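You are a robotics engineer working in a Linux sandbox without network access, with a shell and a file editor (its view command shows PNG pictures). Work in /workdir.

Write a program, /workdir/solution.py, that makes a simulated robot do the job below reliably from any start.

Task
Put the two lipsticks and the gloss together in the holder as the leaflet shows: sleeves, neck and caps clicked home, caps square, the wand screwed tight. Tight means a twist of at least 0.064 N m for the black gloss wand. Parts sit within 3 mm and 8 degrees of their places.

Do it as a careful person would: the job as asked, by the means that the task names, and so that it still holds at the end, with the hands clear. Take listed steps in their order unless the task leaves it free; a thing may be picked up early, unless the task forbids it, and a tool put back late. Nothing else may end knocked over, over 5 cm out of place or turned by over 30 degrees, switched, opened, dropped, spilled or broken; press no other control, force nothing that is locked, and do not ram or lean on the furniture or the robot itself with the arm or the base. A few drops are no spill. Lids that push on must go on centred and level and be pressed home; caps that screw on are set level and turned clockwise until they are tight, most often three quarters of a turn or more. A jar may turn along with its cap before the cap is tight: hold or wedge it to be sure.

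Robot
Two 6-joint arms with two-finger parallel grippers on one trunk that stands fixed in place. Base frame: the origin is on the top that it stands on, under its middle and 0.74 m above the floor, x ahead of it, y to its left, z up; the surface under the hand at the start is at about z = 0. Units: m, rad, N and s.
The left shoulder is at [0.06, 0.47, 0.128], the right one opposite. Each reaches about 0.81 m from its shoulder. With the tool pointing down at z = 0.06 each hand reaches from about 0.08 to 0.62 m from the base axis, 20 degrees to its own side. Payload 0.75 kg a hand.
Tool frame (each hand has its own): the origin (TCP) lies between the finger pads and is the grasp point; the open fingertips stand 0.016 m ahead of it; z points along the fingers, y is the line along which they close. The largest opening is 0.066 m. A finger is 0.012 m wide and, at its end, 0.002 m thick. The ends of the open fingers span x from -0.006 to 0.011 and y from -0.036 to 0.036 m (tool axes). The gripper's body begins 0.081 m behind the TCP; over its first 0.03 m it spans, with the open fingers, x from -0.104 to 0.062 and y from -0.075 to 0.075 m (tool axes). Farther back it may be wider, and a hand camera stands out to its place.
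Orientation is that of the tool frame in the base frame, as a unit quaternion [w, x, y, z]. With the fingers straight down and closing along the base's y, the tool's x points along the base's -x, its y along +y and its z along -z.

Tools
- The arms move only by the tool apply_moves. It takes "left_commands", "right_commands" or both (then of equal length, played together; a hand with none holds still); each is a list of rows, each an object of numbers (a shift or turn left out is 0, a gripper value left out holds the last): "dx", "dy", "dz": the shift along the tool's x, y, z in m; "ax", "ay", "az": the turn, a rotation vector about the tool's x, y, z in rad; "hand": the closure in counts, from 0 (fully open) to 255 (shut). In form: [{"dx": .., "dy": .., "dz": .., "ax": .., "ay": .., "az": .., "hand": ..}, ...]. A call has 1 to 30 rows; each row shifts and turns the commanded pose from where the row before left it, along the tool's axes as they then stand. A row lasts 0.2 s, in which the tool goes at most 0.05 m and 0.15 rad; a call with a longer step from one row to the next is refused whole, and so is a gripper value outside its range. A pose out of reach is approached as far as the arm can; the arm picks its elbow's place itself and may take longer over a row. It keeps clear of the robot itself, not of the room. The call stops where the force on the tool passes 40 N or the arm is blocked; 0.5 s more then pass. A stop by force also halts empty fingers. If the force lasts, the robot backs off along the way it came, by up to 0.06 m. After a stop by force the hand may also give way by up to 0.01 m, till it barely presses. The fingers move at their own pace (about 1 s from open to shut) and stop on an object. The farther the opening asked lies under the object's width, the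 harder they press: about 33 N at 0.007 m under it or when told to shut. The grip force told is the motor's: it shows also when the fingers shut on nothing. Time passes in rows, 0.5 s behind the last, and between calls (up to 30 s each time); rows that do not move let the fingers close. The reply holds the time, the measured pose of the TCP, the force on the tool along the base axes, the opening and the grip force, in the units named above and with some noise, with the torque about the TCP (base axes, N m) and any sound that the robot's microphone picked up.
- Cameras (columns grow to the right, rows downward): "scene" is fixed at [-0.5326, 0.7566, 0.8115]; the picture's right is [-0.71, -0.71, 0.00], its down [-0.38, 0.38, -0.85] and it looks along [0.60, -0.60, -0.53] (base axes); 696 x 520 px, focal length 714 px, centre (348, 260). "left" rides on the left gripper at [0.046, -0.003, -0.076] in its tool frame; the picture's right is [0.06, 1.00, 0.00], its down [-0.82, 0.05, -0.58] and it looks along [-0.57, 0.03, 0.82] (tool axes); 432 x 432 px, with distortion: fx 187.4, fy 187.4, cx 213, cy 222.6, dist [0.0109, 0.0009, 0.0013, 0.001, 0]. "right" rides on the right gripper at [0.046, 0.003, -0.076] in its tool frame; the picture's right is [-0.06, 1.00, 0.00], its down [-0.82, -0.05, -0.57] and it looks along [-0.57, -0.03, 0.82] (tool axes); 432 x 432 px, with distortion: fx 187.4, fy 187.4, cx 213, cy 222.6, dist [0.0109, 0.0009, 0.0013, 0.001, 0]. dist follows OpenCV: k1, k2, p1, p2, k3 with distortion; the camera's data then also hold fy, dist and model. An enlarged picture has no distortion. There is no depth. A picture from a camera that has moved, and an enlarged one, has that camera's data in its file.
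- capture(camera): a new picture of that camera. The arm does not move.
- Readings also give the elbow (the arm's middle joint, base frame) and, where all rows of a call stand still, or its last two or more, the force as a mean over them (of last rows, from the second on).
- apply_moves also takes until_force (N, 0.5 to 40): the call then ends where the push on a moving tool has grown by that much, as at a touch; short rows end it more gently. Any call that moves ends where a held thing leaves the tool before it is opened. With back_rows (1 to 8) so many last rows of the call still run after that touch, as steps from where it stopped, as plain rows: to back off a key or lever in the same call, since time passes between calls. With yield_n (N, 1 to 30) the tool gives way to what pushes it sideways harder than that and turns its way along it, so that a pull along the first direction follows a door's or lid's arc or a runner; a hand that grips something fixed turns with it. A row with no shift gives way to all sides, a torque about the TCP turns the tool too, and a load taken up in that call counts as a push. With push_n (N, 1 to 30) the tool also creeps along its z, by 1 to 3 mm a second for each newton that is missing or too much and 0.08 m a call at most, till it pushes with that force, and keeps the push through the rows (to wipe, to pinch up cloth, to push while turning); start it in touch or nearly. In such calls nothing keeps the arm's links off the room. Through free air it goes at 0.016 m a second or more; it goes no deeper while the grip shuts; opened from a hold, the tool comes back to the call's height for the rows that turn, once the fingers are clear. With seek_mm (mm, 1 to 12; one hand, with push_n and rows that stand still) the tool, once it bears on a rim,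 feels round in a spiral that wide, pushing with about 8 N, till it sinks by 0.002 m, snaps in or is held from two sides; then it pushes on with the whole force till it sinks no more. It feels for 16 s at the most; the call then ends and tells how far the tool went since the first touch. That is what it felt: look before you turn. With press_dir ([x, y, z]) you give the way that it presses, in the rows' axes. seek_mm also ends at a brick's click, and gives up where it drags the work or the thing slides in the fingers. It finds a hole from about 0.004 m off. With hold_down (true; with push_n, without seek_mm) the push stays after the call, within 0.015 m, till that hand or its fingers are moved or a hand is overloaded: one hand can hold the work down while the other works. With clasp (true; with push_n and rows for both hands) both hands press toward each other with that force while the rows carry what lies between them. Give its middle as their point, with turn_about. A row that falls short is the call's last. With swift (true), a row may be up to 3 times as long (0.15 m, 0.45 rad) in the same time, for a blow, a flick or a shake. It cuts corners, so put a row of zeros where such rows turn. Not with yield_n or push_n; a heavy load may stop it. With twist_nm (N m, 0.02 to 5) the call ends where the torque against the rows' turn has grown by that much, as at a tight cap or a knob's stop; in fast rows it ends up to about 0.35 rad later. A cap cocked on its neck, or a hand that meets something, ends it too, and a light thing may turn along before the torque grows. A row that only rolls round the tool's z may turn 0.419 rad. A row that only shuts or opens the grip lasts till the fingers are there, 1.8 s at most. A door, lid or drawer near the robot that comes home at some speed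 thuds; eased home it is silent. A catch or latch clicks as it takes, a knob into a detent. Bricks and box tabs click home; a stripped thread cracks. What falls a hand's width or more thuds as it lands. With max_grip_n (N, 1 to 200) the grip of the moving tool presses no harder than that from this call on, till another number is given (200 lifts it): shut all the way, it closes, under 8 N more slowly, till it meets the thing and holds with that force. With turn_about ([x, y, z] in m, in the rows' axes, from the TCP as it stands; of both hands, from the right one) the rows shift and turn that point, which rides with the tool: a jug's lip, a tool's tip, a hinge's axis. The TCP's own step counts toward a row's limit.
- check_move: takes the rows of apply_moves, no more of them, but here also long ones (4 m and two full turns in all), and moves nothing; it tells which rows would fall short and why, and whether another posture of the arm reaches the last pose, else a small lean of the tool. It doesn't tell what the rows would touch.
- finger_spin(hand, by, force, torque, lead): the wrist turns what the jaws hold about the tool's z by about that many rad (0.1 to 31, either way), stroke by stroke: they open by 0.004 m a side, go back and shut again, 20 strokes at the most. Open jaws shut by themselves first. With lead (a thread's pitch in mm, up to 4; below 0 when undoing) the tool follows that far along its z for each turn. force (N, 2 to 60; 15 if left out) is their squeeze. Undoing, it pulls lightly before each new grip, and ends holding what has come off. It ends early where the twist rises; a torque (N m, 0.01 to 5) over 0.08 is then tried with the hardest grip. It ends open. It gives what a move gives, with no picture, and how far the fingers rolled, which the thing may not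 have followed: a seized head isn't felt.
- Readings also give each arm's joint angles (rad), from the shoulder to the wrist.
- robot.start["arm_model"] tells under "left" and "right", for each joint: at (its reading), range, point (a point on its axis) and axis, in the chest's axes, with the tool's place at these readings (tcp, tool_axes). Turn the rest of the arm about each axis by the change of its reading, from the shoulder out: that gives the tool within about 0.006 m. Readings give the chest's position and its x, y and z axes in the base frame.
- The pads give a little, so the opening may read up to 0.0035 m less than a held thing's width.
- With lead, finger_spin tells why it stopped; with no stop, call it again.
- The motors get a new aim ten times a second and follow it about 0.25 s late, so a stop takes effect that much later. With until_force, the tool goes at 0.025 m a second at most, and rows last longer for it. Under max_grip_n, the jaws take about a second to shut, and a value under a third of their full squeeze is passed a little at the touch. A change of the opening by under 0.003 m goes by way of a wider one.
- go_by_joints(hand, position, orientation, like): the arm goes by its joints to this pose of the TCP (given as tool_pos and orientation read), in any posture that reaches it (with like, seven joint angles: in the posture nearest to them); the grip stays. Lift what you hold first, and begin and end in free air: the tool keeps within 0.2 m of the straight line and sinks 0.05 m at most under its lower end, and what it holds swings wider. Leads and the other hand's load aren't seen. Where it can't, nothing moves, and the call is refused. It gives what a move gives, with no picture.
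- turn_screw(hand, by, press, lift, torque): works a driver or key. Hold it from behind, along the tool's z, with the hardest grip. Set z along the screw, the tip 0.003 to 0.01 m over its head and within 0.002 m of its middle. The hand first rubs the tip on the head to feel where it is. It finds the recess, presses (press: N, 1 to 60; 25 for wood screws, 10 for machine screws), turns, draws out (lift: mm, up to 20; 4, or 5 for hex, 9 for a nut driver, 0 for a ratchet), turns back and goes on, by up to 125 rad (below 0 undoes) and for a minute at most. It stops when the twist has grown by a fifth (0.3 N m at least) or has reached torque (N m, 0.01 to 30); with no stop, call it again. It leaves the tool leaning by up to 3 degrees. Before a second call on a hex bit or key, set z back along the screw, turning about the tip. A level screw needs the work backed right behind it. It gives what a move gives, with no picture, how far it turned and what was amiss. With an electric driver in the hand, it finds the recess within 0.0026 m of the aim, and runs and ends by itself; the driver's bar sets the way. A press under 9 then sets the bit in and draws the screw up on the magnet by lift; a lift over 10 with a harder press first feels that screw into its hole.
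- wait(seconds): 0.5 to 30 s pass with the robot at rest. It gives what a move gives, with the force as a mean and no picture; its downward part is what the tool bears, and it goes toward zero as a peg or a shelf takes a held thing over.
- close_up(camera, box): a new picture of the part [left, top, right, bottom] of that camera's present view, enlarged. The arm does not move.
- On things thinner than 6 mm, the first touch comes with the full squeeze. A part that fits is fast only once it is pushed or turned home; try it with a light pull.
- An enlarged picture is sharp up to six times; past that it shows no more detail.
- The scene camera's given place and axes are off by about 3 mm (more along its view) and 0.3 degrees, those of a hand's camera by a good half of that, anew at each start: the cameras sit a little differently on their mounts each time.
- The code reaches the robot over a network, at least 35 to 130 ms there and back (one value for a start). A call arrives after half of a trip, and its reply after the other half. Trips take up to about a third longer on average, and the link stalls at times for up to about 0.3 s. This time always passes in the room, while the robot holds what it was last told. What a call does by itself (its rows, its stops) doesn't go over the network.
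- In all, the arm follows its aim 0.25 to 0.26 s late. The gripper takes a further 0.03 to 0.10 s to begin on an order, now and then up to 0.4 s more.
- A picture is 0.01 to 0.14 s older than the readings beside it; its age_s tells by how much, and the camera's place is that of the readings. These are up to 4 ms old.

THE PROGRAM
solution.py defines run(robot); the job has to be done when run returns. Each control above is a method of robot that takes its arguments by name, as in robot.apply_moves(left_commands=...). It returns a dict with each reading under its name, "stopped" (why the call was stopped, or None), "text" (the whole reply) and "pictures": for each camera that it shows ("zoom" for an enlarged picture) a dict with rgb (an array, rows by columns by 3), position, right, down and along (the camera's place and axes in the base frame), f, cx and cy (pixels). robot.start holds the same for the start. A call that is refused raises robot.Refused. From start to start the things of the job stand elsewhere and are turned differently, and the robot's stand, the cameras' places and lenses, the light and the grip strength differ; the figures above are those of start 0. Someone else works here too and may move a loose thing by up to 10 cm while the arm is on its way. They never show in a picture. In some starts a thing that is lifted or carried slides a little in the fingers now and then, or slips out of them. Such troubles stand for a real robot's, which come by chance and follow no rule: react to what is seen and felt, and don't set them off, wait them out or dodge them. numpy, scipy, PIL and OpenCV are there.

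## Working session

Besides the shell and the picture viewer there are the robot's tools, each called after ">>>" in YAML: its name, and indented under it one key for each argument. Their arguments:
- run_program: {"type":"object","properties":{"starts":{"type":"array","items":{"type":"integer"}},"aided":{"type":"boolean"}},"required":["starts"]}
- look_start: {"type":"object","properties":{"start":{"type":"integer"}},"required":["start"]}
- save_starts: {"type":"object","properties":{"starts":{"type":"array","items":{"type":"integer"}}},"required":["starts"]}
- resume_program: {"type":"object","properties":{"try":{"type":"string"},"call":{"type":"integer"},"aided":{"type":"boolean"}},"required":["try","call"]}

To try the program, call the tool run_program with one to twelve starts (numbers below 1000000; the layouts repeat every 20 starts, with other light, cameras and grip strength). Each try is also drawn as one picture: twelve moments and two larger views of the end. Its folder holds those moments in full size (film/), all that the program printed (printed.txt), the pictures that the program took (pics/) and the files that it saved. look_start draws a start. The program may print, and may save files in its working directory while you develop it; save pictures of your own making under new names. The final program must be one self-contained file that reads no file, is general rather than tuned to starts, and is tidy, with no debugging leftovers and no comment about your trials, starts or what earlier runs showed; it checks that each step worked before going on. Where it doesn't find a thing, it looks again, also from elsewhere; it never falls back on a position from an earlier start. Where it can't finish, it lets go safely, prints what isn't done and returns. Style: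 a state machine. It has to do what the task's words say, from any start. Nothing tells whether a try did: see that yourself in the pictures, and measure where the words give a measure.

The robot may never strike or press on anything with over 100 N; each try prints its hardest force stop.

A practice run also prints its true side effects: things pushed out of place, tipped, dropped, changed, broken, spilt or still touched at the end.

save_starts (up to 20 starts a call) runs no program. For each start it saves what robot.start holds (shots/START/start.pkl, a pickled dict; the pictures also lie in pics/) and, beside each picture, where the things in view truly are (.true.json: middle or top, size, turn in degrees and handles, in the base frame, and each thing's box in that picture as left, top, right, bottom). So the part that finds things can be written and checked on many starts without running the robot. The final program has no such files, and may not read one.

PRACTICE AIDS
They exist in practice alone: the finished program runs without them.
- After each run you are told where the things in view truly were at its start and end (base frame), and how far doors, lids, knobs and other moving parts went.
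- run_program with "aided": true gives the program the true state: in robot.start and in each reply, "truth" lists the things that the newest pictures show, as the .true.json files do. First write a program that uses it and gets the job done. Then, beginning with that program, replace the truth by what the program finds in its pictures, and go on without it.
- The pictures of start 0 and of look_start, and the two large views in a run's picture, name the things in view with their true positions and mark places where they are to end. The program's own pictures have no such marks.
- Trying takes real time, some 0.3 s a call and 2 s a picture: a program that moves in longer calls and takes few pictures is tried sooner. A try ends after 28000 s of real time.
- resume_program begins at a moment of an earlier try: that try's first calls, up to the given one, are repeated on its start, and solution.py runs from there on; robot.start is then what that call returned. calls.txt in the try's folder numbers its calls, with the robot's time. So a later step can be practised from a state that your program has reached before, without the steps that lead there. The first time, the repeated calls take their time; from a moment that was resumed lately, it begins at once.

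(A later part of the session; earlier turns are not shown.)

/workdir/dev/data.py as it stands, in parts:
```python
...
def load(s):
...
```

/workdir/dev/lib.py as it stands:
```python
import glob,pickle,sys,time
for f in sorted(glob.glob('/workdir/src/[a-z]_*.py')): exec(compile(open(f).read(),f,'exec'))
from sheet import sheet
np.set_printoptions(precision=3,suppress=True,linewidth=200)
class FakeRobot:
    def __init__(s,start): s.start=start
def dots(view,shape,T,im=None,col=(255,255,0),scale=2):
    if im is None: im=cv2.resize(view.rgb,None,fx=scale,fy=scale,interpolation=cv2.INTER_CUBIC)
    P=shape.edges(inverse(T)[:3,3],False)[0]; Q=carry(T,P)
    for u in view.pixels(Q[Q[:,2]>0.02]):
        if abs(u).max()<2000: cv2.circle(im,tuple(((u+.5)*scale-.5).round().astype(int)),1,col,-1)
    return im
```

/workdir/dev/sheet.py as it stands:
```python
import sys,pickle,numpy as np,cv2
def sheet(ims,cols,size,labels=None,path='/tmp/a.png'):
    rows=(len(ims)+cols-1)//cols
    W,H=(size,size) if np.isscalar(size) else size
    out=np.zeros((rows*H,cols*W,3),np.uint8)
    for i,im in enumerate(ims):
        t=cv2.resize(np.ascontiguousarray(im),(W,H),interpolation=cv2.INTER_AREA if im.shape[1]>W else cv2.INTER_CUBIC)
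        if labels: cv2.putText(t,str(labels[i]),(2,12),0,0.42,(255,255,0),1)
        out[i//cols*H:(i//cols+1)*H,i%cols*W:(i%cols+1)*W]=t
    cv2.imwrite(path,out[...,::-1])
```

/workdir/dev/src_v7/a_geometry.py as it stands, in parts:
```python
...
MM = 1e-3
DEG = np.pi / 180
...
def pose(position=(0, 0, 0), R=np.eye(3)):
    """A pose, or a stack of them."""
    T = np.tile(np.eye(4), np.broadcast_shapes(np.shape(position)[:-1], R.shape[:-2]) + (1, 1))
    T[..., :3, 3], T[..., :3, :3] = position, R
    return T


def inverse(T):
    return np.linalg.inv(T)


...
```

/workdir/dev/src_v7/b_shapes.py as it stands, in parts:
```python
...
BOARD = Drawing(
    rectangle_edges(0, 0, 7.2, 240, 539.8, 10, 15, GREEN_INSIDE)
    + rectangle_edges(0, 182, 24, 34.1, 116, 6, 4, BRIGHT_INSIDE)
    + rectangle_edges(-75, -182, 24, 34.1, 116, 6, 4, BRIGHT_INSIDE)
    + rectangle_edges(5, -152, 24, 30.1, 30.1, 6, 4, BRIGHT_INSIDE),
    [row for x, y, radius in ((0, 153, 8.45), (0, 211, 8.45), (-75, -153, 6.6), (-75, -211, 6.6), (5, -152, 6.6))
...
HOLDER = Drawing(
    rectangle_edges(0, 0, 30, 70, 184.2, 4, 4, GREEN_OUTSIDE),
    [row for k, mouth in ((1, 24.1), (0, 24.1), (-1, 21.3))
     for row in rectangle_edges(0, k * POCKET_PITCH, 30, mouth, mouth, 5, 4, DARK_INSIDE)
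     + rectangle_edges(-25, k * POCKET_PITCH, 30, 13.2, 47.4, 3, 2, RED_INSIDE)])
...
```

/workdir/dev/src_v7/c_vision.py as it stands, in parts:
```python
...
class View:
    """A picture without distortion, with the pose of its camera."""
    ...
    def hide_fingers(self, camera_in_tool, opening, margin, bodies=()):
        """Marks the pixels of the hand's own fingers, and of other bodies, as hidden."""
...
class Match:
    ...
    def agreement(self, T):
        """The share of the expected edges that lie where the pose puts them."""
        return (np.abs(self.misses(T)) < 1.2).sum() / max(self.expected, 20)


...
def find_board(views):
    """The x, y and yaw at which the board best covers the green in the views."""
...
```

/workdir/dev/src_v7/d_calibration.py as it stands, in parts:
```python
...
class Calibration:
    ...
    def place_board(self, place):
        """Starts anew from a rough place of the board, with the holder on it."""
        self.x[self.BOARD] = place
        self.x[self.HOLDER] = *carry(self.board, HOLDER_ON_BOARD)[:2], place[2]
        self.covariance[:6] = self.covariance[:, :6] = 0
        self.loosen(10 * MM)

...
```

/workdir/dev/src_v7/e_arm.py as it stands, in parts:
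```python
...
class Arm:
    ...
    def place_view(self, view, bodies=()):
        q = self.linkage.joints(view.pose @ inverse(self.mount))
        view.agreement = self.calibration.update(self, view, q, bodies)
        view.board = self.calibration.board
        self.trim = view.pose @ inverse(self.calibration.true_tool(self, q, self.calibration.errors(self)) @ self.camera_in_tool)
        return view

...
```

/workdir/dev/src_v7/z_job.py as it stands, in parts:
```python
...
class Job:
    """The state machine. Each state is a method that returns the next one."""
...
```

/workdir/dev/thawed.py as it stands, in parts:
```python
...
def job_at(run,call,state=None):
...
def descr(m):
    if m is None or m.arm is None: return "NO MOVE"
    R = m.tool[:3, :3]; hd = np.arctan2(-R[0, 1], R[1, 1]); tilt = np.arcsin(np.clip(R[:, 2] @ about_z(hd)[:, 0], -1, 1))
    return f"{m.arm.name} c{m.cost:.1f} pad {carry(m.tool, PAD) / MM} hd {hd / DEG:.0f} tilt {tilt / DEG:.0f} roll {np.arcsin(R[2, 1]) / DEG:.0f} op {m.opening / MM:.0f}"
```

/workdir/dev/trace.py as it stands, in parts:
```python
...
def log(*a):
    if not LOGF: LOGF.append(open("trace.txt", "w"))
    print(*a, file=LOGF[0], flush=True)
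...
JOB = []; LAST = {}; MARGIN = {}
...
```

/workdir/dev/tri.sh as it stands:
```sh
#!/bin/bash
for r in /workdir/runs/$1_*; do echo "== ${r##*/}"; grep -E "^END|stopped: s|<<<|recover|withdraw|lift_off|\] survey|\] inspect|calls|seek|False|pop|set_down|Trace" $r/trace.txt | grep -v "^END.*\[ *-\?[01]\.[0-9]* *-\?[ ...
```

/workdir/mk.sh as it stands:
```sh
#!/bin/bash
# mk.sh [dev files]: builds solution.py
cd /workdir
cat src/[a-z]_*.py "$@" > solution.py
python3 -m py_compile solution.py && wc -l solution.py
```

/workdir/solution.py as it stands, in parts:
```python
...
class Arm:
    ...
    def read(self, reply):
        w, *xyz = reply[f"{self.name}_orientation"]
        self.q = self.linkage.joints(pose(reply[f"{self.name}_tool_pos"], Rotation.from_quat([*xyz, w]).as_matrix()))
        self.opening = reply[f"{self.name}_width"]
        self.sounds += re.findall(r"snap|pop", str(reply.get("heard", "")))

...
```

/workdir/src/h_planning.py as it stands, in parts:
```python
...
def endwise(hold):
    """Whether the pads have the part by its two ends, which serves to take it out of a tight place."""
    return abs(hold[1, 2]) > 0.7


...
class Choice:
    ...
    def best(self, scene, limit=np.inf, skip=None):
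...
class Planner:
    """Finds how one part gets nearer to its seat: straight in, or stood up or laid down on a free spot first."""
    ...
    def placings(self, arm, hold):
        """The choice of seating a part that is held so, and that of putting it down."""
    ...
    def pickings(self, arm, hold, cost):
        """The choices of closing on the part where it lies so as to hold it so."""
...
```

```bash
cd /workdir; python3 - <<'E'
import json,glob
for s in range(20):
    ts={}
    for f in glob.glob(f'shots/{s}/pics/*.true.json'):
        d=json.load(open(f)); d=d if isinstance(d,list) else d.get('things',d)
        for t in d: ts[t['name']]=t
    print(s,[(n.replace('lipstick ',''),t['tilt']) for n,t in ts.items() if t.get('tilt') and t['tilt']>5])
E
cat > dev/exp_end.py <<'E'


# ---- dev: lying parts are first taken by their ends
_holds = holds
_pick = Planner.pick
def pick(planner):
    global holds
    part = planner.part
    if abs(part.pose[2, 2]) < 0.5 and not part.detours and JOB[0].visits[JOB[0].withdraw] < 2:
        holds = lambda solid: [h for h in _holds(solid) if endwise(h[1])]
        move = _pick(planner); holds = _holds
        if move.arm:
            log("     ENDWISE False"); return move
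    return _pick(planner)
Planner.pick = pick
E
./mk.sh dev/trace.py dev/exp_end.py
```

```text
0 [('garnet bullet', 90)]
1 [('coral gloss tube', 90), ('silver twist sleeve', 90)]
2 []
3 [('garnet case', 31), ('petal bullet', 90), ('coral gloss tube', 90)]
4 [('petal case', 90)]
5 [('garnet cap', 90)]
6 [('white wiper neck', 105)]
7 [('petal case', 90), ('garnet cap', 90)]
8 []
9 []
10 []
11 []
12 [('garnet case', 90), ('silver twist sleeve', 90)]
13 []
14 [('coral gloss tube', 90), ('petal cap', 77)]
15 [('garnet case', 90), ('garnet bullet', 90), ('white wiper neck', 105)]
16 [('white wiper neck', 105)]
17 []
18 [('petal case', 23)]
19 [('garnet cap', 66)]
2352 solution.py
```

>>> run_program:
  starts: [615,607,652,600,616]
  aided: true

```text
start 615: the program ran to its end; ended at 1010 s after 714 calls; force stops 0; side effects: none; picture: runs/057_start615/film.png
truly, at the start (base frame, m): garnet lipstick case middle [0.447, -0.055, 0.011], turned 66.0 degrees; garnet lipstick bullet middle [0.358, -0.302, 0.006], turned 180.0 degrees; petal lipstick case middle [0.384, 0.293, 0.012], turned -156.0 degrees; petal lipstick bullet middle [0.403, -0.142, 0.026], turned 96.0 degrees; coral gloss tube middle [0.265, -0.344, 0.033], turned 113.0 degrees; gold twist sleeve middle [0.15, 0.079, 0.024], turned -138.0 degrees; garnet lipstick cap middle [0.196, 0.054, 0.034], turned -129.0 degrees; silver twist sleeve middle [0.445, 0.076, 0.024], turned -78.0 degrees; petal lipstick cap middle [0.136, 0.219, 0.026], turned -92.0 degrees; white wiper neck middle [0.421, -0.357, 0.008], turned 129.0 degrees; black gloss wand middle [0.38, -0.225, 0.06], turned 90.0 degrees; steel lipstick holder middle [0.29, -0.01, 0.019], turned -90.0 degrees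; green work board middle [0.3, -0.01, 0.035], turned -90.0 degrees; lip set leaflet middle [0.565, -0.01, 0.133], turned -90.0 degrees; white wash cloth middle [0.255, -0.442, 0.019]
truly, at the end (base frame, m): garnet lipstick case middle [0.29, 0.048, 0.03], turned -180.0 degrees; petal lipstick case middle [0.29, -0.01, 0.03], turned -90.0 degrees; petal lipstick bullet middle [0.289, -0.01, 0.07], turned 58.0 degrees; coral gloss tube middle [0.29, -0.068, 0.051], turned 88.0 degrees; garnet lipstick cap middle [0.29, 0.048, 0.068], turned -90.0 degrees; silver twist sleeve middle [0.29, -0.01, 0.048], turned 54.0 degrees; petal lipstick cap middle [0.29, -0.01, 0.068], turned 0.0 degrees; black gloss wand middle [0.29, -0.068, 0.078], turned -31.0 degrees; white wash cloth middle [0.255, -0.442, 0.019]; lilac tray middle [0.39, -0.705, 0.018], turned -90.0 degrees
The set is together.

start 607: the program ran to its end; ended at 798 s after 608 calls; force stops 0; side effects: none; picture: runs/057_start607/film.png
truly, at the start (base frame, m): garnet lipstick case middle [0.058, 0.113, 0.012], turned 101.0 degrees; garnet lipstick bullet middle [0.413, -0.034, 0.026], turned 68.0 degrees; petal lipstick case middle [0.208, 0.284, 0.011], turned -30.0 degrees; petal lipstick bullet middle [0.336, -0.129, 0.026], turned 134.0 degrees; coral gloss tube middle [0.376, -0.057, 0.041], turned -11.0 degrees; gold twist sleeve middle [0.122, 0.081, 0.024], turned -146.0 degrees; garnet lipstick cap middle [0.134, -0.06, 0.011], turned 91.0 degrees; silver twist sleeve middle [0.223, -0.112, 0.032], turned 9.0 degrees; petal lipstick cap middle [0.188, 0.179, 0.034], turned 160.0 degrees; white wiper neck middle [0.404, 0.014, 0.019], turned 113.0 degrees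; black gloss wand middle [0.38, -0.225, 0.06], turned 90.0 degrees; steel lipstick holder middle [0.29, -0.01, 0.019], turned -90.0 degrees; green work board middle [0.3, -0.01, 0.035], turned -90.0 degrees; lip set leaflet middle [0.543, -0.011, 0.133], turned -87.0 degrees; white wash cloth middle [0.255, -0.442, 0.019]
truly, at the end (base frame, m): garnet lipstick case middle [0.29, 0.048, 0.03], turned -180.0 degrees; garnet lipstick bullet middle [0.29, 0.048, 0.07], turned 26.0 degrees; petal lipstick case middle [0.29, -0.01, 0.03], turned 0.0 degrees; petal lipstick bullet middle [0.291, -0.01, 0.07], turned 90.0 degrees; coral gloss tube middle [0.29, -0.068, 0.051], turned -2.0 degrees; garnet lipstick cap middle [0.29, 0.048, 0.068], turned 180.0 degrees; silver twist sleeve middle [0.29, -0.01, 0.048], turned -46.0 degrees; petal lipstick cap middle [0.29, -0.01, 0.068], turned -90.0 degrees; white wiper neck middle [0.29, -0.068, 0.087], turned -6.0 degrees; black gloss wand middle [0.29, -0.068, 0.078], turned -11.0 degrees; white wash cloth middle [0.255, -0.442, 0.019]
The set is together.

start 652: the program ran to its end; ended at 751 s after 562 calls; force stops 0; side effects: none; picture: runs/057_start652/film.png
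truly, at the start (base frame, m): garnet lipstick case middle [0.161, -0.11, 0.011], turned -66.0 degrees; garnet lipstick bullet middle [0.362, -0.08, 0.026], turned -10.0 degrees; petal lipstick case middle [0.374, -0.008, 0.02], turned -29.0 degrees; petal lipstick bullet middle [0.187, 0.07, 0.026], turned -175.0 degrees; coral gloss tube middle [0.152, -0.223, 0.033], turned -18.0 degrees; gold twist sleeve middle [0.281, 0.272, 0.024], turned -73.0 degrees; garnet lipstick cap middle [0.207, 0.033, 0.034], turned -151.0 degrees; silver twist sleeve middle [0.152, -0.06, 0.008], turned 90.0 degrees; petal lipstick cap middle [0.406, 0.158, 0.034], turned -127.0 degrees; white wiper neck middle [0.126, -0.12, 0.011], turned -114.0 degrees; black gloss wand middle [0.38, -0.225, 0.06], turned 90.0 degrees; steel lipstick holder middle [0.29, -0.01, 0.019], turned -90.0 degrees; green work board middle [0.3, -0.01, 0.035], turned -90.0 degrees; lip set leaflet middle [0.543, -0.045, 0.133], turned -93.0 degrees; white wash cloth middle [0.255, -0.442, 0.019]
truly, at the end (base frame, m): garnet lipstick case middle [0.29, 0.048, 0.03], turned 0.0 degrees; garnet lipstick bullet middle [0.29, 0.048, 0.07], turned -40.0 degrees; petal lipstick case middle [0.29, -0.01, 0.03], turned -90.0 degrees; coral gloss tube middle [0.29, -0.068, 0.051], turned -92.0 degrees; gold twist sleeve middle [0.29, 0.048, 0.048], turned -47.0 degrees; garnet lipstick cap middle [0.29, 0.048, 0.068], turned -90.0 degrees; petal lipstick cap middle [0.29, -0.01, 0.068], turned -90.0 degrees; black gloss wand middle [0.29, -0.068, 0.078], turned -31.0 degrees; white wash cloth middle [0.255, -0.442, 0.019]; lip set leaflet middle [0.543, -0.045, 0.133], turned -93.0 degrees
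The set is together.

start 600: the program ran to its end; ended at 721 s after 553 calls; force stops 0; side effects: none; picture: runs/057_start600/film.png
truly, at the start (base frame, m): garnet lipstick case middle [0.395, 0.019, 0.02], turned -33.0 degrees; garnet lipstick bullet middle [0.441, -0.069, 0.006], turned 90.0 degrees; petal lipstick case middle [0.112, 0.07, 0.012], turned 87.0 degrees; petal lipstick bullet middle [0.191, 0.038, 0.026], turned -68.0 degrees; coral gloss tube middle [0.396, -0.298, 0.033], turned -126.0 degrees; gold twist sleeve middle [0.268, 0.229, 0.032], turned 100.0 degrees; garnet lipstick cap middle [0.322, 0.275, 0.026], turned 13.0 degrees; silver twist sleeve middle [0.125, 0.006, 0.024], turned 162.0 degrees; petal lipstick cap middle [0.158, 0.239, 0.026], turned 1.0 degrees; white wiper neck middle [0.218, -0.058, 0.019], turned -131.0 degrees; black gloss wand middle [0.38, -0.225, 0.06], turned 90.0 degrees; steel lipstick holder middle [0.29, -0.01, 0.019], turned -90.0 degrees; green work board middle [0.3, -0.01, 0.035], turned -90.0 degrees; lip set leaflet middle [0.559, 0.019, 0.133], turned -90.0 degrees; white wash cloth middle [0.255, -0.442, 0.019]
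truly, at the end (base frame, m): garnet lipstick case middle [0.29, 0.048, 0.03], turned 0.0 degrees; garnet lipstick bullet middle [0.29, 0.047, 0.07], turned -117.0 degrees; petal lipstick case middle [0.291, -0.01, 0.03], turned 90.0 degrees; coral gloss tube middle [0.29, -0.068, 0.051], turned 178.0 degrees; gold twist sleeve middle [0.29, 0.048, 0.048], turned 136.0 degrees; garnet lipstick cap middle [0.29, 0.048, 0.068], turned 90.0 degrees; petal lipstick cap middle [0.291, -0.01, 0.068], turned 90.0 degrees; white wiper neck middle [0.29, -0.068, 0.087], turned 82.0 degrees; black gloss wand middle [0.29, -0.068, 0.078], turned -23.0 degrees; white wash cloth middle [0.255, -0.442, 0.019]; lip set leaflet middle [0.559, 0.019, 0.133], turned -90.0 degrees
The set is together.

start 616: the program ran to its end; ended at 709 s after 570 calls; force stops 0; side effects: none; picture: runs/057_start616/film.png
truly, at the start (base frame, m): garnet lipstick case middle [0.431, -0.124, 0.02], turned -155.0 degrees; garnet lipstick bullet middle [0.195, -0.243, 0.018], turned 131.0 degrees; petal lipstick case middle [0.428, -0.007, 0.02], turned -37.0 degrees; petal lipstick bullet middle [0.363, -0.345, 0.018], turned 95.0 degrees; coral gloss tube middle [0.316, -0.255, 0.041], turned -143.0 degrees; gold twist sleeve middle [0.492, 0.187, 0.024], turned -76.0 degrees; garnet lipstick cap middle [0.247, -0.123, 0.034], turned -136.0 degrees; silver twist sleeve middle [0.493, 0.047, 0.024], turned -100.0 degrees; petal lipstick cap middle [0.12, -0.007, 0.026], turned 169.0 degrees; white wiper neck middle [0.162, 0.044, 0.008], turned -143.0 degrees; black gloss wand middle [0.43, -0.275, 0.06], turned 90.0 degrees; steel lipstick holder middle [0.34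, -0.06, 0.019], turned -90.0 degrees; green work board middle [0.35, -0.06, 0.035], turned -90.0 degrees; white wash cloth middle [0.305, -0.492, 0.019]; lip set leaflet middle [0.615, -0.06, 0.133], turned -90.0 degrees; lilac tray middle [0.44, -0.755, 0.018], turned -90.0 degrees
truly, at the end (base frame, m): garnet lipstick case middle [0.34, -0.002, 0.03], turned -180.0 degrees; petal lipstick case middle [0.34, -0.06, 0.03], turned -90.0 degrees; coral gloss tube middle [0.34, -0.118, 0.051], turned 178.0 degrees; garnet lipstick cap middle [0.34, -0.002, 0.068], turned 180.0 degrees; silver twist sleeve middle [0.34, -0.06, 0.048], turned -105.0 degrees; petal lipstick cap middle [0.34, -0.06, 0.068], turned 90.0 degrees; black gloss wand middle [0.34, -0.118, 0.078], turned -20.0 degrees; white wash cloth middle [0.305, -0.492, 0.019]; lilac tray middle [0.44, -0.755, 0.018], turned -90.0 degrees; white tray middle [0.125, -0.712, 0.018], turned -90.0 degrees
The set is together.
```

```bash
cd /workdir; for r in runs/057*; do echo == $r; grep -A28 ENDWISE $r/trace.txt | grep -E "pick|width|held|hold|refind|level" | cut -c1-150 | head -40; done; grep thread runs/057*/trace.txt | cut -c1-170
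```

```text
== runs/057_start600
== runs/057_start607
     pick left c8.0 pad [202.7 282.3  11.6] hd -30 tilt -0 roll 0 op 36 cpu 0
     refind True score 0.75 shift [ 0.3  0.9 -0.5] [202.9 283.2  11.1] tilt 90 | true tilt 90 err [0.3 0.  0.1] agree [ 0  0 63]
     width 22.8
     to left c9.8 pad [194.5  99.3  21.4] hd -165 tilt 0 roll -0 op 32 | hold d[-0.4  0.1  1.6] r[0.  0.1 0. ]
     held [195.4  99.   37.5] tilt 90 | true tilt 89 err [-0.2  0.8 -0.5]
         level -3.0 [-0.1 -0.2 -1.4] [0.9, -0.6, 9.8]
     pick left c0.2 pad [195.3  96.3  19.4] hd -75 tilt -35 roll 0 op 34 cpu 1
     refind True score 0.67 shift [ 0.  -0.2 -0.4] [194.6  99.1  18.6] tilt 90 | true tilt 90 err [-0.1  1.  -0.4] agree [20  0 30]
     pick left c8.1 pad [129.2 -60.5  11. ] hd -90 tilt 0 roll 0 op 63 cpu 0
     refind True score 0.70 shift [-0.1 -0.1  0.1] [129.1 -60.6  11.2] tilt 90 | true tilt 90 err [0.4 0.5 0.2] agree [ 0  0 55]
     width 50.0
     to left c9.5 pad [135.3  68.7  12.1] hd 0 tilt 1 roll -0 op 59 | hold d[1.  0.2 0.6] r[-0.1  0.9 -0. ]
     held [133.4  69.9  26.7] tilt 90 | true tilt 90 err [-0.4  0.1  0.7]
         level -3.0 [ 0.1 -0.1 -0.8] [-1.3, -1.6, 12.4]
== runs/057_start615
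     pick right c13.6 pad [445.5 -54.5  11. ] hd 66 tilt 24 roll -0 op 44 cpu 0
     refind True score 0.71 shift [-0.3  0.1  0. ] [445.2 -54.5  11. ] tilt 90 | true tilt 90 err [-0.2 -0.6  0. ] agree [25  0 90]
     width 22.7
     to right c9.7 pad [138.4 -62.2  11.8] hd 90 tilt 3 roll 0 op 32 | hold d[-0.8 -0.   0.5] r[ 0.   2.9 -0. ]
     held [138.5 -60.7  28.3] tilt 90 | true tilt 90 err [0.2 0.3 1.3]
         level -3.0 [-0.1  1.2  3.3] [-1.2, -1.9, 21.5]
     pick left c2.4 pad [138.4 -60.4  15.1] hd 180 tilt 45 roll 12 op 38 cpu 2
     pick right c10.0 pad [ 420.3 -355.8    8.8] hd 98 tilt 3 roll -15 op 28 cpu 0
     refind True score 0.57 shift [0.4 0.3 0. ] [ 420.7 -355.5    8.8] tilt 105 | true tilt 105 err [-0.6  0.7  0.8] agree [  0   0 100]
     width 21.5
     to right c10.5 pad [198.5 -70.2  18.1] hd 30 tilt 0 roll -15 op 30 | hold d[0.2 0.3 0.9] r[ 0.2 -0.   0.1]
     held [194.1 -66.9  33.6] tilt 105 | true tilt 105 err [ 0.4 -0.6  0.6]
         level 1.5 [0.8 1.1 1.9] [-0.7, -2.4, 2.6]
         level -3.0 [ 0.6  1.2 -0.9] [2.0, 9.1, 13.2]
     pick right c0.3 pad [199.2 -71.   17. ] hd 120 tilt -40 roll -0 op 30 cpu 1
== runs/057_start616
     pick left c9.1 pad [158.3  45.    9.5] hd -111 tilt -1 roll -15 op 28 cpu 0
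     refind True score 0.57 shift [-0.7  0.6 -0.5] [157.6  45.6   9. ] tilt 105 | true tilt 105 err [-0.3  0.8  1. ] agree [  0   0 100]
     width 21.7
     to left c10.3 pad [ 245.3 -118.8   17.3] hd 15 tilt 0 roll -15 op 30 | hold d[-1.  -0.2  0. ] r[-0.1  0.  -0.1]
     held [ 245.6 -115.5   33.5] tilt 105 | true tilt 105 err [-0.2 -0.3  0.5]
         level -3.0 [-0.  -0.9 -0.7] [3.6, -7.8, 10.6]
     pick right c1.9 pad [ 245.9 -119.8   17.8] hd -73 tilt 60 roll 7 op 30 cpu 0
     refind True score 0.40 shift [ 1.   0.5 -0.6] [ 246.8 -118.5   16.3] tilt 105 | true tilt 105 err [1.  0.8 0.3] agree [78  0 30]
== runs/057_start652
     pick right c9.5 pad [ 162.5 -109.2   11.6] hd 115 tilt -0 roll 0 op 30 cpu 0
     refind True score 0.40 shift [-0.1 -0.5 -0.5] [ 162.4 -109.7   11. ] tilt 90 | true tilt 90 err [-0.4 -0.8  0. ] agree [20  0 95]
     width 22.7
     to right c10.0 pad [211.5 -29.4  19.2] hd 105 tilt -2 roll 0 op 32 | hold d[-0.6 -0.2  0.5] r[ 0.1 -2.  -0.2]
     held [212.4 -27.   40.4] tilt 90 | true tilt 90 err [-0.1 -0.1  0.4]
         level -3.0 [-0.2 -0.6 -0.4] [0.6, 1.5, 10.4]
     pick left c0.7 pad [208.6 -29.6  19.7] hd 15 tilt 45 roll 0 op 34 cpu 1
runs/057_start600/trace.txt:     thread wand [-0. -0.  0.] t0 y67.0 neck [-0. -0.  0.] t0 y172.0 diff 255
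runs/057_start600/trace.txt:     thread wand [-0.  0. -4.] t0 y-23.0 neck [-0.  0.  0.] t0 y82.0 diff 255
runs/057_start607/trace.txt:     thread wand [-0.1 -0.   0. ] t0 y65.0 neck [-0.1 -0.   0. ] t0 y71.0 diff 354
runs/057_start607/trace.txt:     thread wand [-0.1 -0.  -4. ] t0 y-11.0 neck [-0.1 -0.   0. ] t0 y-6.0 diff 355
runs/057_start615/trace.txt:     thread wand [-0.3  0.   0. ] t0 y64.0 neck [-0.3  0.   0. ] t0 y-32.0 diff 96
runs/057_start615/trace.txt:     thread wand [-0.3  0.  -4. ] t0 y-31.0 neck [-0.3  0.   0. ] t0 y-127.0 diff 96
runs/057_start616/trace.txt:     thread wand [-0.3 -0.1  0. ] t0 y70.0 neck [-0.3 -0.1  0. ] t0 y-142.0 diff 212
runs/057_start616/trace.txt:     thread wand [-0.3 -0.1 -4. ] t0 y-20.0 neck [-0.3 -0.1  0. ] t0 y128.0 diff 212
runs/057_start652/trace.txt:     thread wand [-0.3  0.   0. ] t0 y61.0 neck [-0.3  0.   0. ] t0 y176.0 diff 245
runs/057_start652/trace.txt:     thread wand [-0.3  0.  -4. ] t0 y-31.0 neck [-0.3  0.   0. ] t0 y84.0 diff 245
```

```bash
cd /workdir; dev/tri.sh 057 | grep -v ENDWISE | head -90
```

```text
== 057_start600
     seek -1 6 s [ 0.2 -0.5 -1.6] 'went: [-0.0005, 0.0008, -0.011]']
     seek -1 4 s [ 1.  -0.1 -1.9] 'went: [0.0002, -0.0004, -0.0105]']
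[192 t279] inspect garnet bullet
[207 t302] set_down garnet bullet
[233 t341] set_down garnet bullet
END gloss wand [-0.  0. -4.] 0 -23.0
calls 553 cpu 114.190146893
== 057_start607
     garnet case [ 53.9 113.   14.4] tilt 0 | true tilt 0 err [1.5 0.7 2.4] <<< yaw err -1 true 11.0 margin 114  
[77 t134] inspect petal case
[80 t139] inspect petal case
[100 t175] set_down petal case
     held [195.  101.3  39.1] tilt 2 | true tilt 1 err [2.2 1.3 0.1] <<< yaw err 0 true -30.0
[119 t204] set_down petal case
     seek -1 2 s [ 0.1 -0.4 -1.7] 'went: [-0.0002, 0.0002, -0.0103]']
[164 t264] withdraw gloss tube
[331 t461] set_down garnet cap
[352 t491] set_down garnet cap
END gloss wand [-0.1 -0.  -4. ] 0 -11.0
calls 608 cpu 127.448880771
== 057_start615
[46 t62] inspect garnet case
[50 t100] inspect garnet case
[66 t122] set_down garnet case
     refind False score 0.12 shift [ 0.7 -1.6 -3.5] [139.1 -62.2  11. ] tilt 90 | true tilt 90 err [ 0.7 -1.3  0. ] agree [0 0 0]
[80 t145] survey garnet case
[142 t266] set_down garnet case
     refind False score -0.18 shift [-8.6  3.1  0.2] [189.9 -67.4  20.2] tilt 0 | true tilt 0 err [-35.3 -40.1   0.2] <<< yaw err 12 true -7.0 agree [ 45   0 100]
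[154 t288] survey garnet case
[345 t553] inspect garnet bullet
[365 t595] set_down garnet bullet
[522 t780] set_down wiper neck
[543 t807] set_down wiper neck
END gloss wand [-0.3  0.  -4. ] 0 -31.0
calls 714 cpu 215.653075828
== 057_start616
     seek -1 2 s [0.3 0.8 0.1] 'went: [-0.0001, -0.0001, -0.01]']
[223 t288] inspect petal bullet
[359 t442] set_down wiper neck
[383 t488] set_down wiper neck
END gloss wand [-0.3 -0.1 -4. ] 0 -20.0
calls 570 cpu 110.526036732
== 057_start652
[59 t113] set_down garnet case
[85 t156] set_down garnet case
[220 t333] set_down silver sleeve
     seek -1 4 s [ 0.9  0.9 -0.1] 'went: [-0.0011, -0.003, -0.0196]']
     seek -1 14 s [ 0.9 -1.2 -1.2] 'went: [-0.0001, 0.002, -0.0204]']
END gloss wand [-0.3  0.  -4. ] 0 -31.0
calls 562 cpu 125.184293804
```

```bash
cd /workdir/dev; grep -E "choose (garnet bullet|silver sleeve)" ../runs/057_start600/trace.txt ../runs/057_start652/trace.txt ../runs/057_start615/trace.txt | cut -c1-90; cat > t60.py <<'E'
from thawed import *
_h=holds
for run,call in (('057_start600',int(sys.argv[1])),('057_start652',int(sys.argv[2]))):
    job=job_at(run,call,'choose'); P=Planner(job.scene,job.arms,job.part); print(job.part.name, job.part.middle, job.part.pose[:3,2])
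    for arm in job.arms:
        for c,h in holds(job.part.solid):
            if endwise(h):
                print(arm.name,[(round(ch.least,1),descr(ch.best(job.scene))) for ch in P.pickings(arm,h,c)],[(round(ch.least,1),descr(ch.best(job.scene,skip=job.part))) for ch in P.placings(arm,h)])
E
```

```text
../runs/057_start600/trace.txt:[161 t241] choose silver sleeve
../runs/057_start600/trace.txt:[192 t279] choose garnet bullet
../runs/057_start600/trace.txt:[195 t283] choose garnet bullet
../runs/057_start600/trace.txt:[216 t312] choose garnet bullet
../runs/057_start600/trace.txt:[239 t348] choose garnet bullet
../runs/057_start652/trace.txt:[206 t299] choose silver sleeve
../runs/057_start652/trace.txt:[225 t340] choose silver sleeve
../runs/057_start652/trace.txt:[251 t368] choose garnet bullet
../runs/057_start615/trace.txt:[312 t514] choose silver sleeve
../runs/057_start615/trace.txt:[345 t553] choose garnet bullet
../runs/057_start615/trace.txt:[351 t572] choose garnet bullet
../runs/057_start615/trace.txt:[370 t602] choose garnet bullet
```

```bash
cd /workdir/dev; python3 t60.py 195 206 | cut -c1-420
```

```text
garnet bullet [ 0.439 -0.068  0.006] [ 1.    -0.009 -0.001]
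right [(np.float64(8.0), 'NO MOVE'), (np.float64(8.5), 'NO MOVE')] [(np.float64(inf), 'NO MOVE'), (np.float64(9.7), 'right c9.7 pad [390.766 -20.299  13.9  ] hd 30 tilt -0 roll -0 op 44')]
right [(np.float64(8.2), 'NO MOVE'), (np.float64(8.7), 'NO MOVE')] [(np.float64(inf), 'NO MOVE'), (np.float64(9.8), 'right c9.8 pad [389.852 -16.886  13.9  ] hd -0 tilt 0 roll 0 op 44')]
left [(np.float64(8.4), 'NO MOVE'), (np.float64(8.9), 'NO MOVE')] [(np.float64(inf), 'NO MOVE'), (np.float64(9.6), 'left c9.6 pad [389.234 119.518  13.9  ] hd -15 tilt -0 roll -0 op 44')]
left [(np.float64(8.3), 'NO MOVE'), (np.float64(8.8), 'NO MOVE')] [(np.float64(inf), 'NO MOVE'), (np.float64(9.7), 'left c9.7 pad [390.622 122.869  13.9  ] hd -30 tilt 0 roll 0 op 44')]
silver sleeve [ 0.153 -0.06   0.008] [-1.    -0.012  0.001]
right [(np.float64(8.6), 'NO MOVE'), (np.float64(9.1), 'NO MOVE')] [(np.float64(inf), 'NO MOVE'), (np.float64(9.8), 'right c9.9 pad [381.616 -17.948  15.85 ] hd 150 tilt -0 roll -0 op 56')]
right [(np.float64(8.0), 'NO MOVE'), (np.float64(8.5), 'NO MOVE')] [(np.float64(inf), 'NO MOVE'), (np.float64(9.8), 'right c9.8 pad [381.616 -17.948  15.85 ] hd -0 tilt 0 roll 0 op 56')]
left [(np.float64(8.0), 'NO MOVE'), (np.float64(8.5), 'NO MOVE')] [(np.float64(inf), 'NO MOVE'), (np.float64(9.9), 'left c9.9 pad [381.3    72.052  15.85 ] hd -0 tilt -0 roll -0 op 56')]
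left [(np.float64(9.1), 'NO MOVE'), (np.float64(9.6), 'NO MOVE')] [(np.float64(inf), 'NO MOVE'), (np.float64(9.9), 'left c9.9 pad [100.985 161.068   7.85 ] hd -165 tilt 0 roll 0 op 56')]
```

```bash
cd /workdir; cp -r src dev/src_v8; ./mk.sh; python3 - <<'E'
import ast,re,collections
s=open('solution.py').read(); t=ast.parse(s)
names=collections.Counter(re.findall(r'[A-Za-z_]\w*',re.sub(r'""".*?"""|#[^\n]*','',s,flags=re.S)))
defs=[]
for n in ast.walk(t):
    if isinstance(n,(ast.FunctionDef,ast.ClassDef)): defs.append(n.name)
    if isinstance(n,ast.Name) and isinstance(n.ctx,ast.Store): defs.append(n.id)
    if isinstance(n,ast.Attribute) and isinstance(n.ctx,ast.Store): defs.append(n.attr)
    if isinstance(n,ast.alias): defs.append(n.name)
    if isinstance(n,ast.arg): defs.append(n.arg)
print(sorted({d for d in defs if names[d]<2}))
# unused locals/args
for f in ast.walk(t):
    if isinstance(f,ast.FunctionDef):
        st={n.id for n in ast.walk(f) if isinstance(n,ast.Name) and isinstance(n.ctx,ast.Store)}|{a.arg for a in f.args.args}
        ld={n.id for n in ast.walk(f) if isinstance(n,ast.Name) and isinstance(n.ctx,ast.Load)}
        u=st-ld-{'_','self'}
        if u: print(f.name,u)
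attrs={n.attr for n in ast.walk(t) if isinstance(n,ast.Attribute) and isinstance(n.ctx,ast.Store)}-{n.attr for n in ast.walk(t) if isinstance(n,ast.Attribute) and isinstance(n.ctx,ast.Load)}
print('stored only',attrs)
for i,l in enumerate(s.split('\n'),1):
    if len(l)>120: print(i,len(l),l.strip()[:100])
E
```

```text
2165 solution.py
['blue', 'numpy', 'on_level', 'skin']
greenness {'blue'}
edges {'eye'}
stored only {'skin'}
305 121 rows += [[*((half - EDGE_ROUNDING) * (out + along) + z * UP), *UP, *out, *along, step, 0.3] for z in
649 121 BOARD_SAMPLES = np.array(list(itertools.product(np.linspace(-0.11, 0.11, 8), np.linspace(-0.26, 0.26
916 129 self.trim = view.pose @ inverse(self.calibration.true_tool(self, q, self.calibration.errors(self)) @
1008 125 return [(board @ T, half) for T, half in [BOARD_SLAB, *BOARD_BLOCKS]] + [(holder @ HOLDER_BLOCK[0], 
1262 127 poses = np.array([socket @ pose(z * UP, about_z(spin)) for z in np.arange(-4 * MM, part.depth + MM, 
1433 123 body = [outline_points(np.array([a, (a[0], b[1], a[2]), b, (b[0], a[1], b[2])]) * MM, 2 * step) for 
1511 122 return pose(tools[..., :3, 3] + np.asarray(rise)[..., None] * way / np.maximum(way[..., 2:], 0.3), t
2125 121 """Lowers the held part in small steps to a height over its planned place; false if it clicks or bea
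```

```bash
cd /workdir/dev; ls ../shots | wc -l; cat > t61.py <<'E'
from lib import *
class R0:
    def __init__(s,start): s.start=start; s.Refused=Exception
rows=[]
rnd=np.random.default_rng(0)
for f in sorted(glob.glob('../shots/*/start.pkl'))+sorted(glob.glob('../runs/05[0-7]*/calls.pkl')):
    st=pickle.load(open(f,'rb')); st=st.get('start',st)
    if not st['pictures']['left']['rgb'].any(): continue
    out=[]
    for wrong in (0,1):
        job=Job(R0(st)); views=[a.lens for a in job.arms]
        for a in job.arms: a.lens.hide_fingers(a.mount,a.opening,3*MM)
        if not wrong: b=find_board([*views,View(st['pictures']['scene'])])
        a=rnd.uniform(0,7)
        job.calibration.place_board(b+wrong*np.r_[0.06*np.cos(a),0.06*np.sin(a),0])
        out+=[x for a in job.arms for x in a.place_view(a.lens).agreement[:2]]
    rows.append(out)
R=np.array(rows); print(len(R)); print(np.percentile(R,[0,5,50,95,100],axis=0))
for name,cols in (('holder',[1,3]),('board',[0,2]),('all',[0,1,2,3])): print(name,np.sort(R[:,cols].mean(1))[:6],np.sort(R[:,np.add(cols,4)].mean(1))[-12:])
E
time python3 t61.py
```

```text
20Traceback (most recent call last):
  File "/workdir/dev/t61.py", line 8, in <module>
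    if not st['pictures']['left']['rgb'].any(): continue
           ~~~~~~~~~~~~~~^^^^^^^^
KeyError: 'left'

real	1m0.472s
user	1m5.186s
sys	0m1.171s
```

```bash
cd /workdir/dev; sed -i "s/if not st\['pictures'\]\['left'\]\['rgb'\].any(): continue/if 'left' not in st['pictures']: continue/" t61.py; time python3 t61.py
```

```text
57
[[0.    0.    0.55  0.    0.    0.    0.009 0.   ]
 [0.932 0.584 0.958 0.725 0.043 0.015 0.056 0.006]
 [0.978 0.846 0.986 0.863 0.195 0.173 0.3   0.364]
 [1.    0.982 1.    0.96  0.99  0.801 1.    0.914]
 [1.    1.    1.    0.979 1.    0.968 1.    0.975]]
holder [0.411 0.428 0.431 0.446 0.714 0.725] [0.484 0.501 0.546 0.548 0.55  0.562 0.746 0.807 0.838 0.857 0.884 0.909]
board [0.5   0.762 0.934 0.942 0.95  0.955] [0.552 0.559 0.573 0.574 0.592 0.957 0.973 0.978 0.985 0.995 1.    1.   ]
all [0.464 0.586 0.69  0.703 0.833 0.849] [0.506 0.515 0.518 0.523 0.53  0.781 0.873 0.896 0.908 0.915 0.921 0.952]
real	1m8.471s
user	1m16.004s
sys	0m0.544s
```

```bash
cd /workdir/dev; cat > t62.py <<'E'
from lib import *
class R0:
    def __init__(s,start): s.start=start; s.Refused=Exception
ims=[]
for f in sorted(glob.glob('../shots/*/start.pkl'))+sorted(glob.glob('../runs/0[345]*/calls.pkl')):
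    st=pickle.load(open(f,'rb')); st=st.get('start',st)
    if 'left' not in st['pictures'] or not st['pictures']['left']['rgb'].any(): continue
    job=Job(R0(st)); views=[a.lens for a in job.arms]
    for a in job.arms: a.lens.hide_fingers(a.mount,a.opening,3*MM)
    b=find_board([*views,View(st['pictures']['scene'])])
    job.calibration.place_board(b)
    out=[x for a in job.arms for x in a.place_view(a.lens).agreement[:2]]
    if min(out[0],out[2])<0.9 or min(out[1],out[3])<0.5:
        print(f,np.array(out),b,job.calibration.x[:6],job.calibration.x[22:28]/DEG,job.calibration.x[6:12]/DEG)
        for v in views: ims.append(dots(v,HOLDER,inverse(v.pose)@job.calibration.holder,dots(v,BOARD,inverse(v.pose)@job.calibration.board,scale=1),col=(255,0,0),scale=1))
ims+=[ims[0]*0]*(-len(ims)%4)
cv2.imwrite('/tmp/a.png',np.vstack([np.hstack(ims[k:k+4]) for k in range(0,min(len(ims),12),4)])[...,::-1])
E
time python3 t62.py
```

```text
../shots/5/start.pkl [0.996 0.893 0.873 0.   ] [ 0.288 -0.008  0.   ] [ 0.3   -0.011  0.018  0.29  -0.011  0.018] [ 1.331  0.096 -0.005 -2.918 -0.903  1.305] [ 0.021 -0.003 -0.069  0.486 -0.5    0.342]
../runs/038_start301/calls.pkl [1.    0.4   0.993 0.771] [ 0.3   -0.056  0.   ] [ 0.299 -0.06   0.001  0.289 -0.06   0.002] [ 0.214  0.231  0.169 -1.832 -0.053  0.326] [ 0.557 -0.114 -0.217 -0.778 -0.847 -0.005]
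../runs/043_start419/calls.pkl [0.952 0.    0.981 0.858] [0.356 0.    0.   ] [ 0.355 -0.011 -0.004  0.345 -0.011 -0.004] [ 0.098  0.231  0.199 -1.375 -0.928  1.008] [-0.438 -0.009 -0.138  2.092 -1.477  0.062]
../runs/045_start450/calls.pkl [0.    0.    1.    0.829] [0.348 0.    0.   ] [ 0.347 -0.009 -0.006  0.337 -0.009 -0.006] [0. 0. 0. 0. 0. 0.] [-1.109 -0.236 -0.061  2.321  1.272  1.376]
../runs/049_start475/calls.pkl [0.963 0.494 0.991 0.779] [ 0.3   -0.016  0.   ] [ 0.297 -0.016  0.039  0.287 -0.016  0.039] [-0.174  0.083 -0.072 -1.137 -0.785  1.129] [ 0.476 -0.103 -0.079  0.981  1.068 -0.597]
../runs/049_start476/calls.pkl [0.993 0.867 0.882 0.   ] [ 0.352 -0.064  0.   ] [ 0.352 -0.057 -0.011  0.342 -0.057 -0.011] [-0.101  0.043  0.064  1.196  0.742 -1.243] [ 0.775  0.003  0.054 -0.396 -0.154 -2.257]
../runs/050_start536/calls.pkl [0.973 0.821 0.55  0.   ] [ 0.356 -0.06   0.   ] [ 0.352 -0.059 -0.022  0.342 -0.059 -0.022] [-0.136  0.022 -0.08   1.026  0.931 -0.559] [ 0.468 -0.014  0.058 -0.132  0.094 -1.412]
../runs/051_start541/calls.pkl [1.    0.45  1.    0.979] [ 0.296 -0.06   0.   ] [ 0.299 -0.061  0.005  0.289 -0.06   0.005] [ 0.164  0.193  0.201 -1.785 -0.086 -0.011] [ 0.649 -0.051 -0.133 -0.762 -0.785  0.305]
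../runs/052_start579/calls.pkl [0.969 0.    0.982 0.863] [ 0.348 -0.004  0.   ] [ 0.353 -0.013 -0.001  0.343 -0.013 -0.001] [-0.122  0.092  0.093 -1.494 -0.592  0.601] [-0.165  0.018 -0.101  2.228 -1.744  0.344]
../runs/055_start610/calls.pkl [0.    0.    1.    0.856] [ 0.348 -0.012  0.   ] [ 0.345 -0.013 -0.01   0.335 -0.013 -0.01 ] [0. 0. 0. 0. 0. 0.] [-0.741 -0.125 -0.121  2.462  1.07   1.397]
real	1m26.836s
user	1m35.943s
sys	0m3.922s
```

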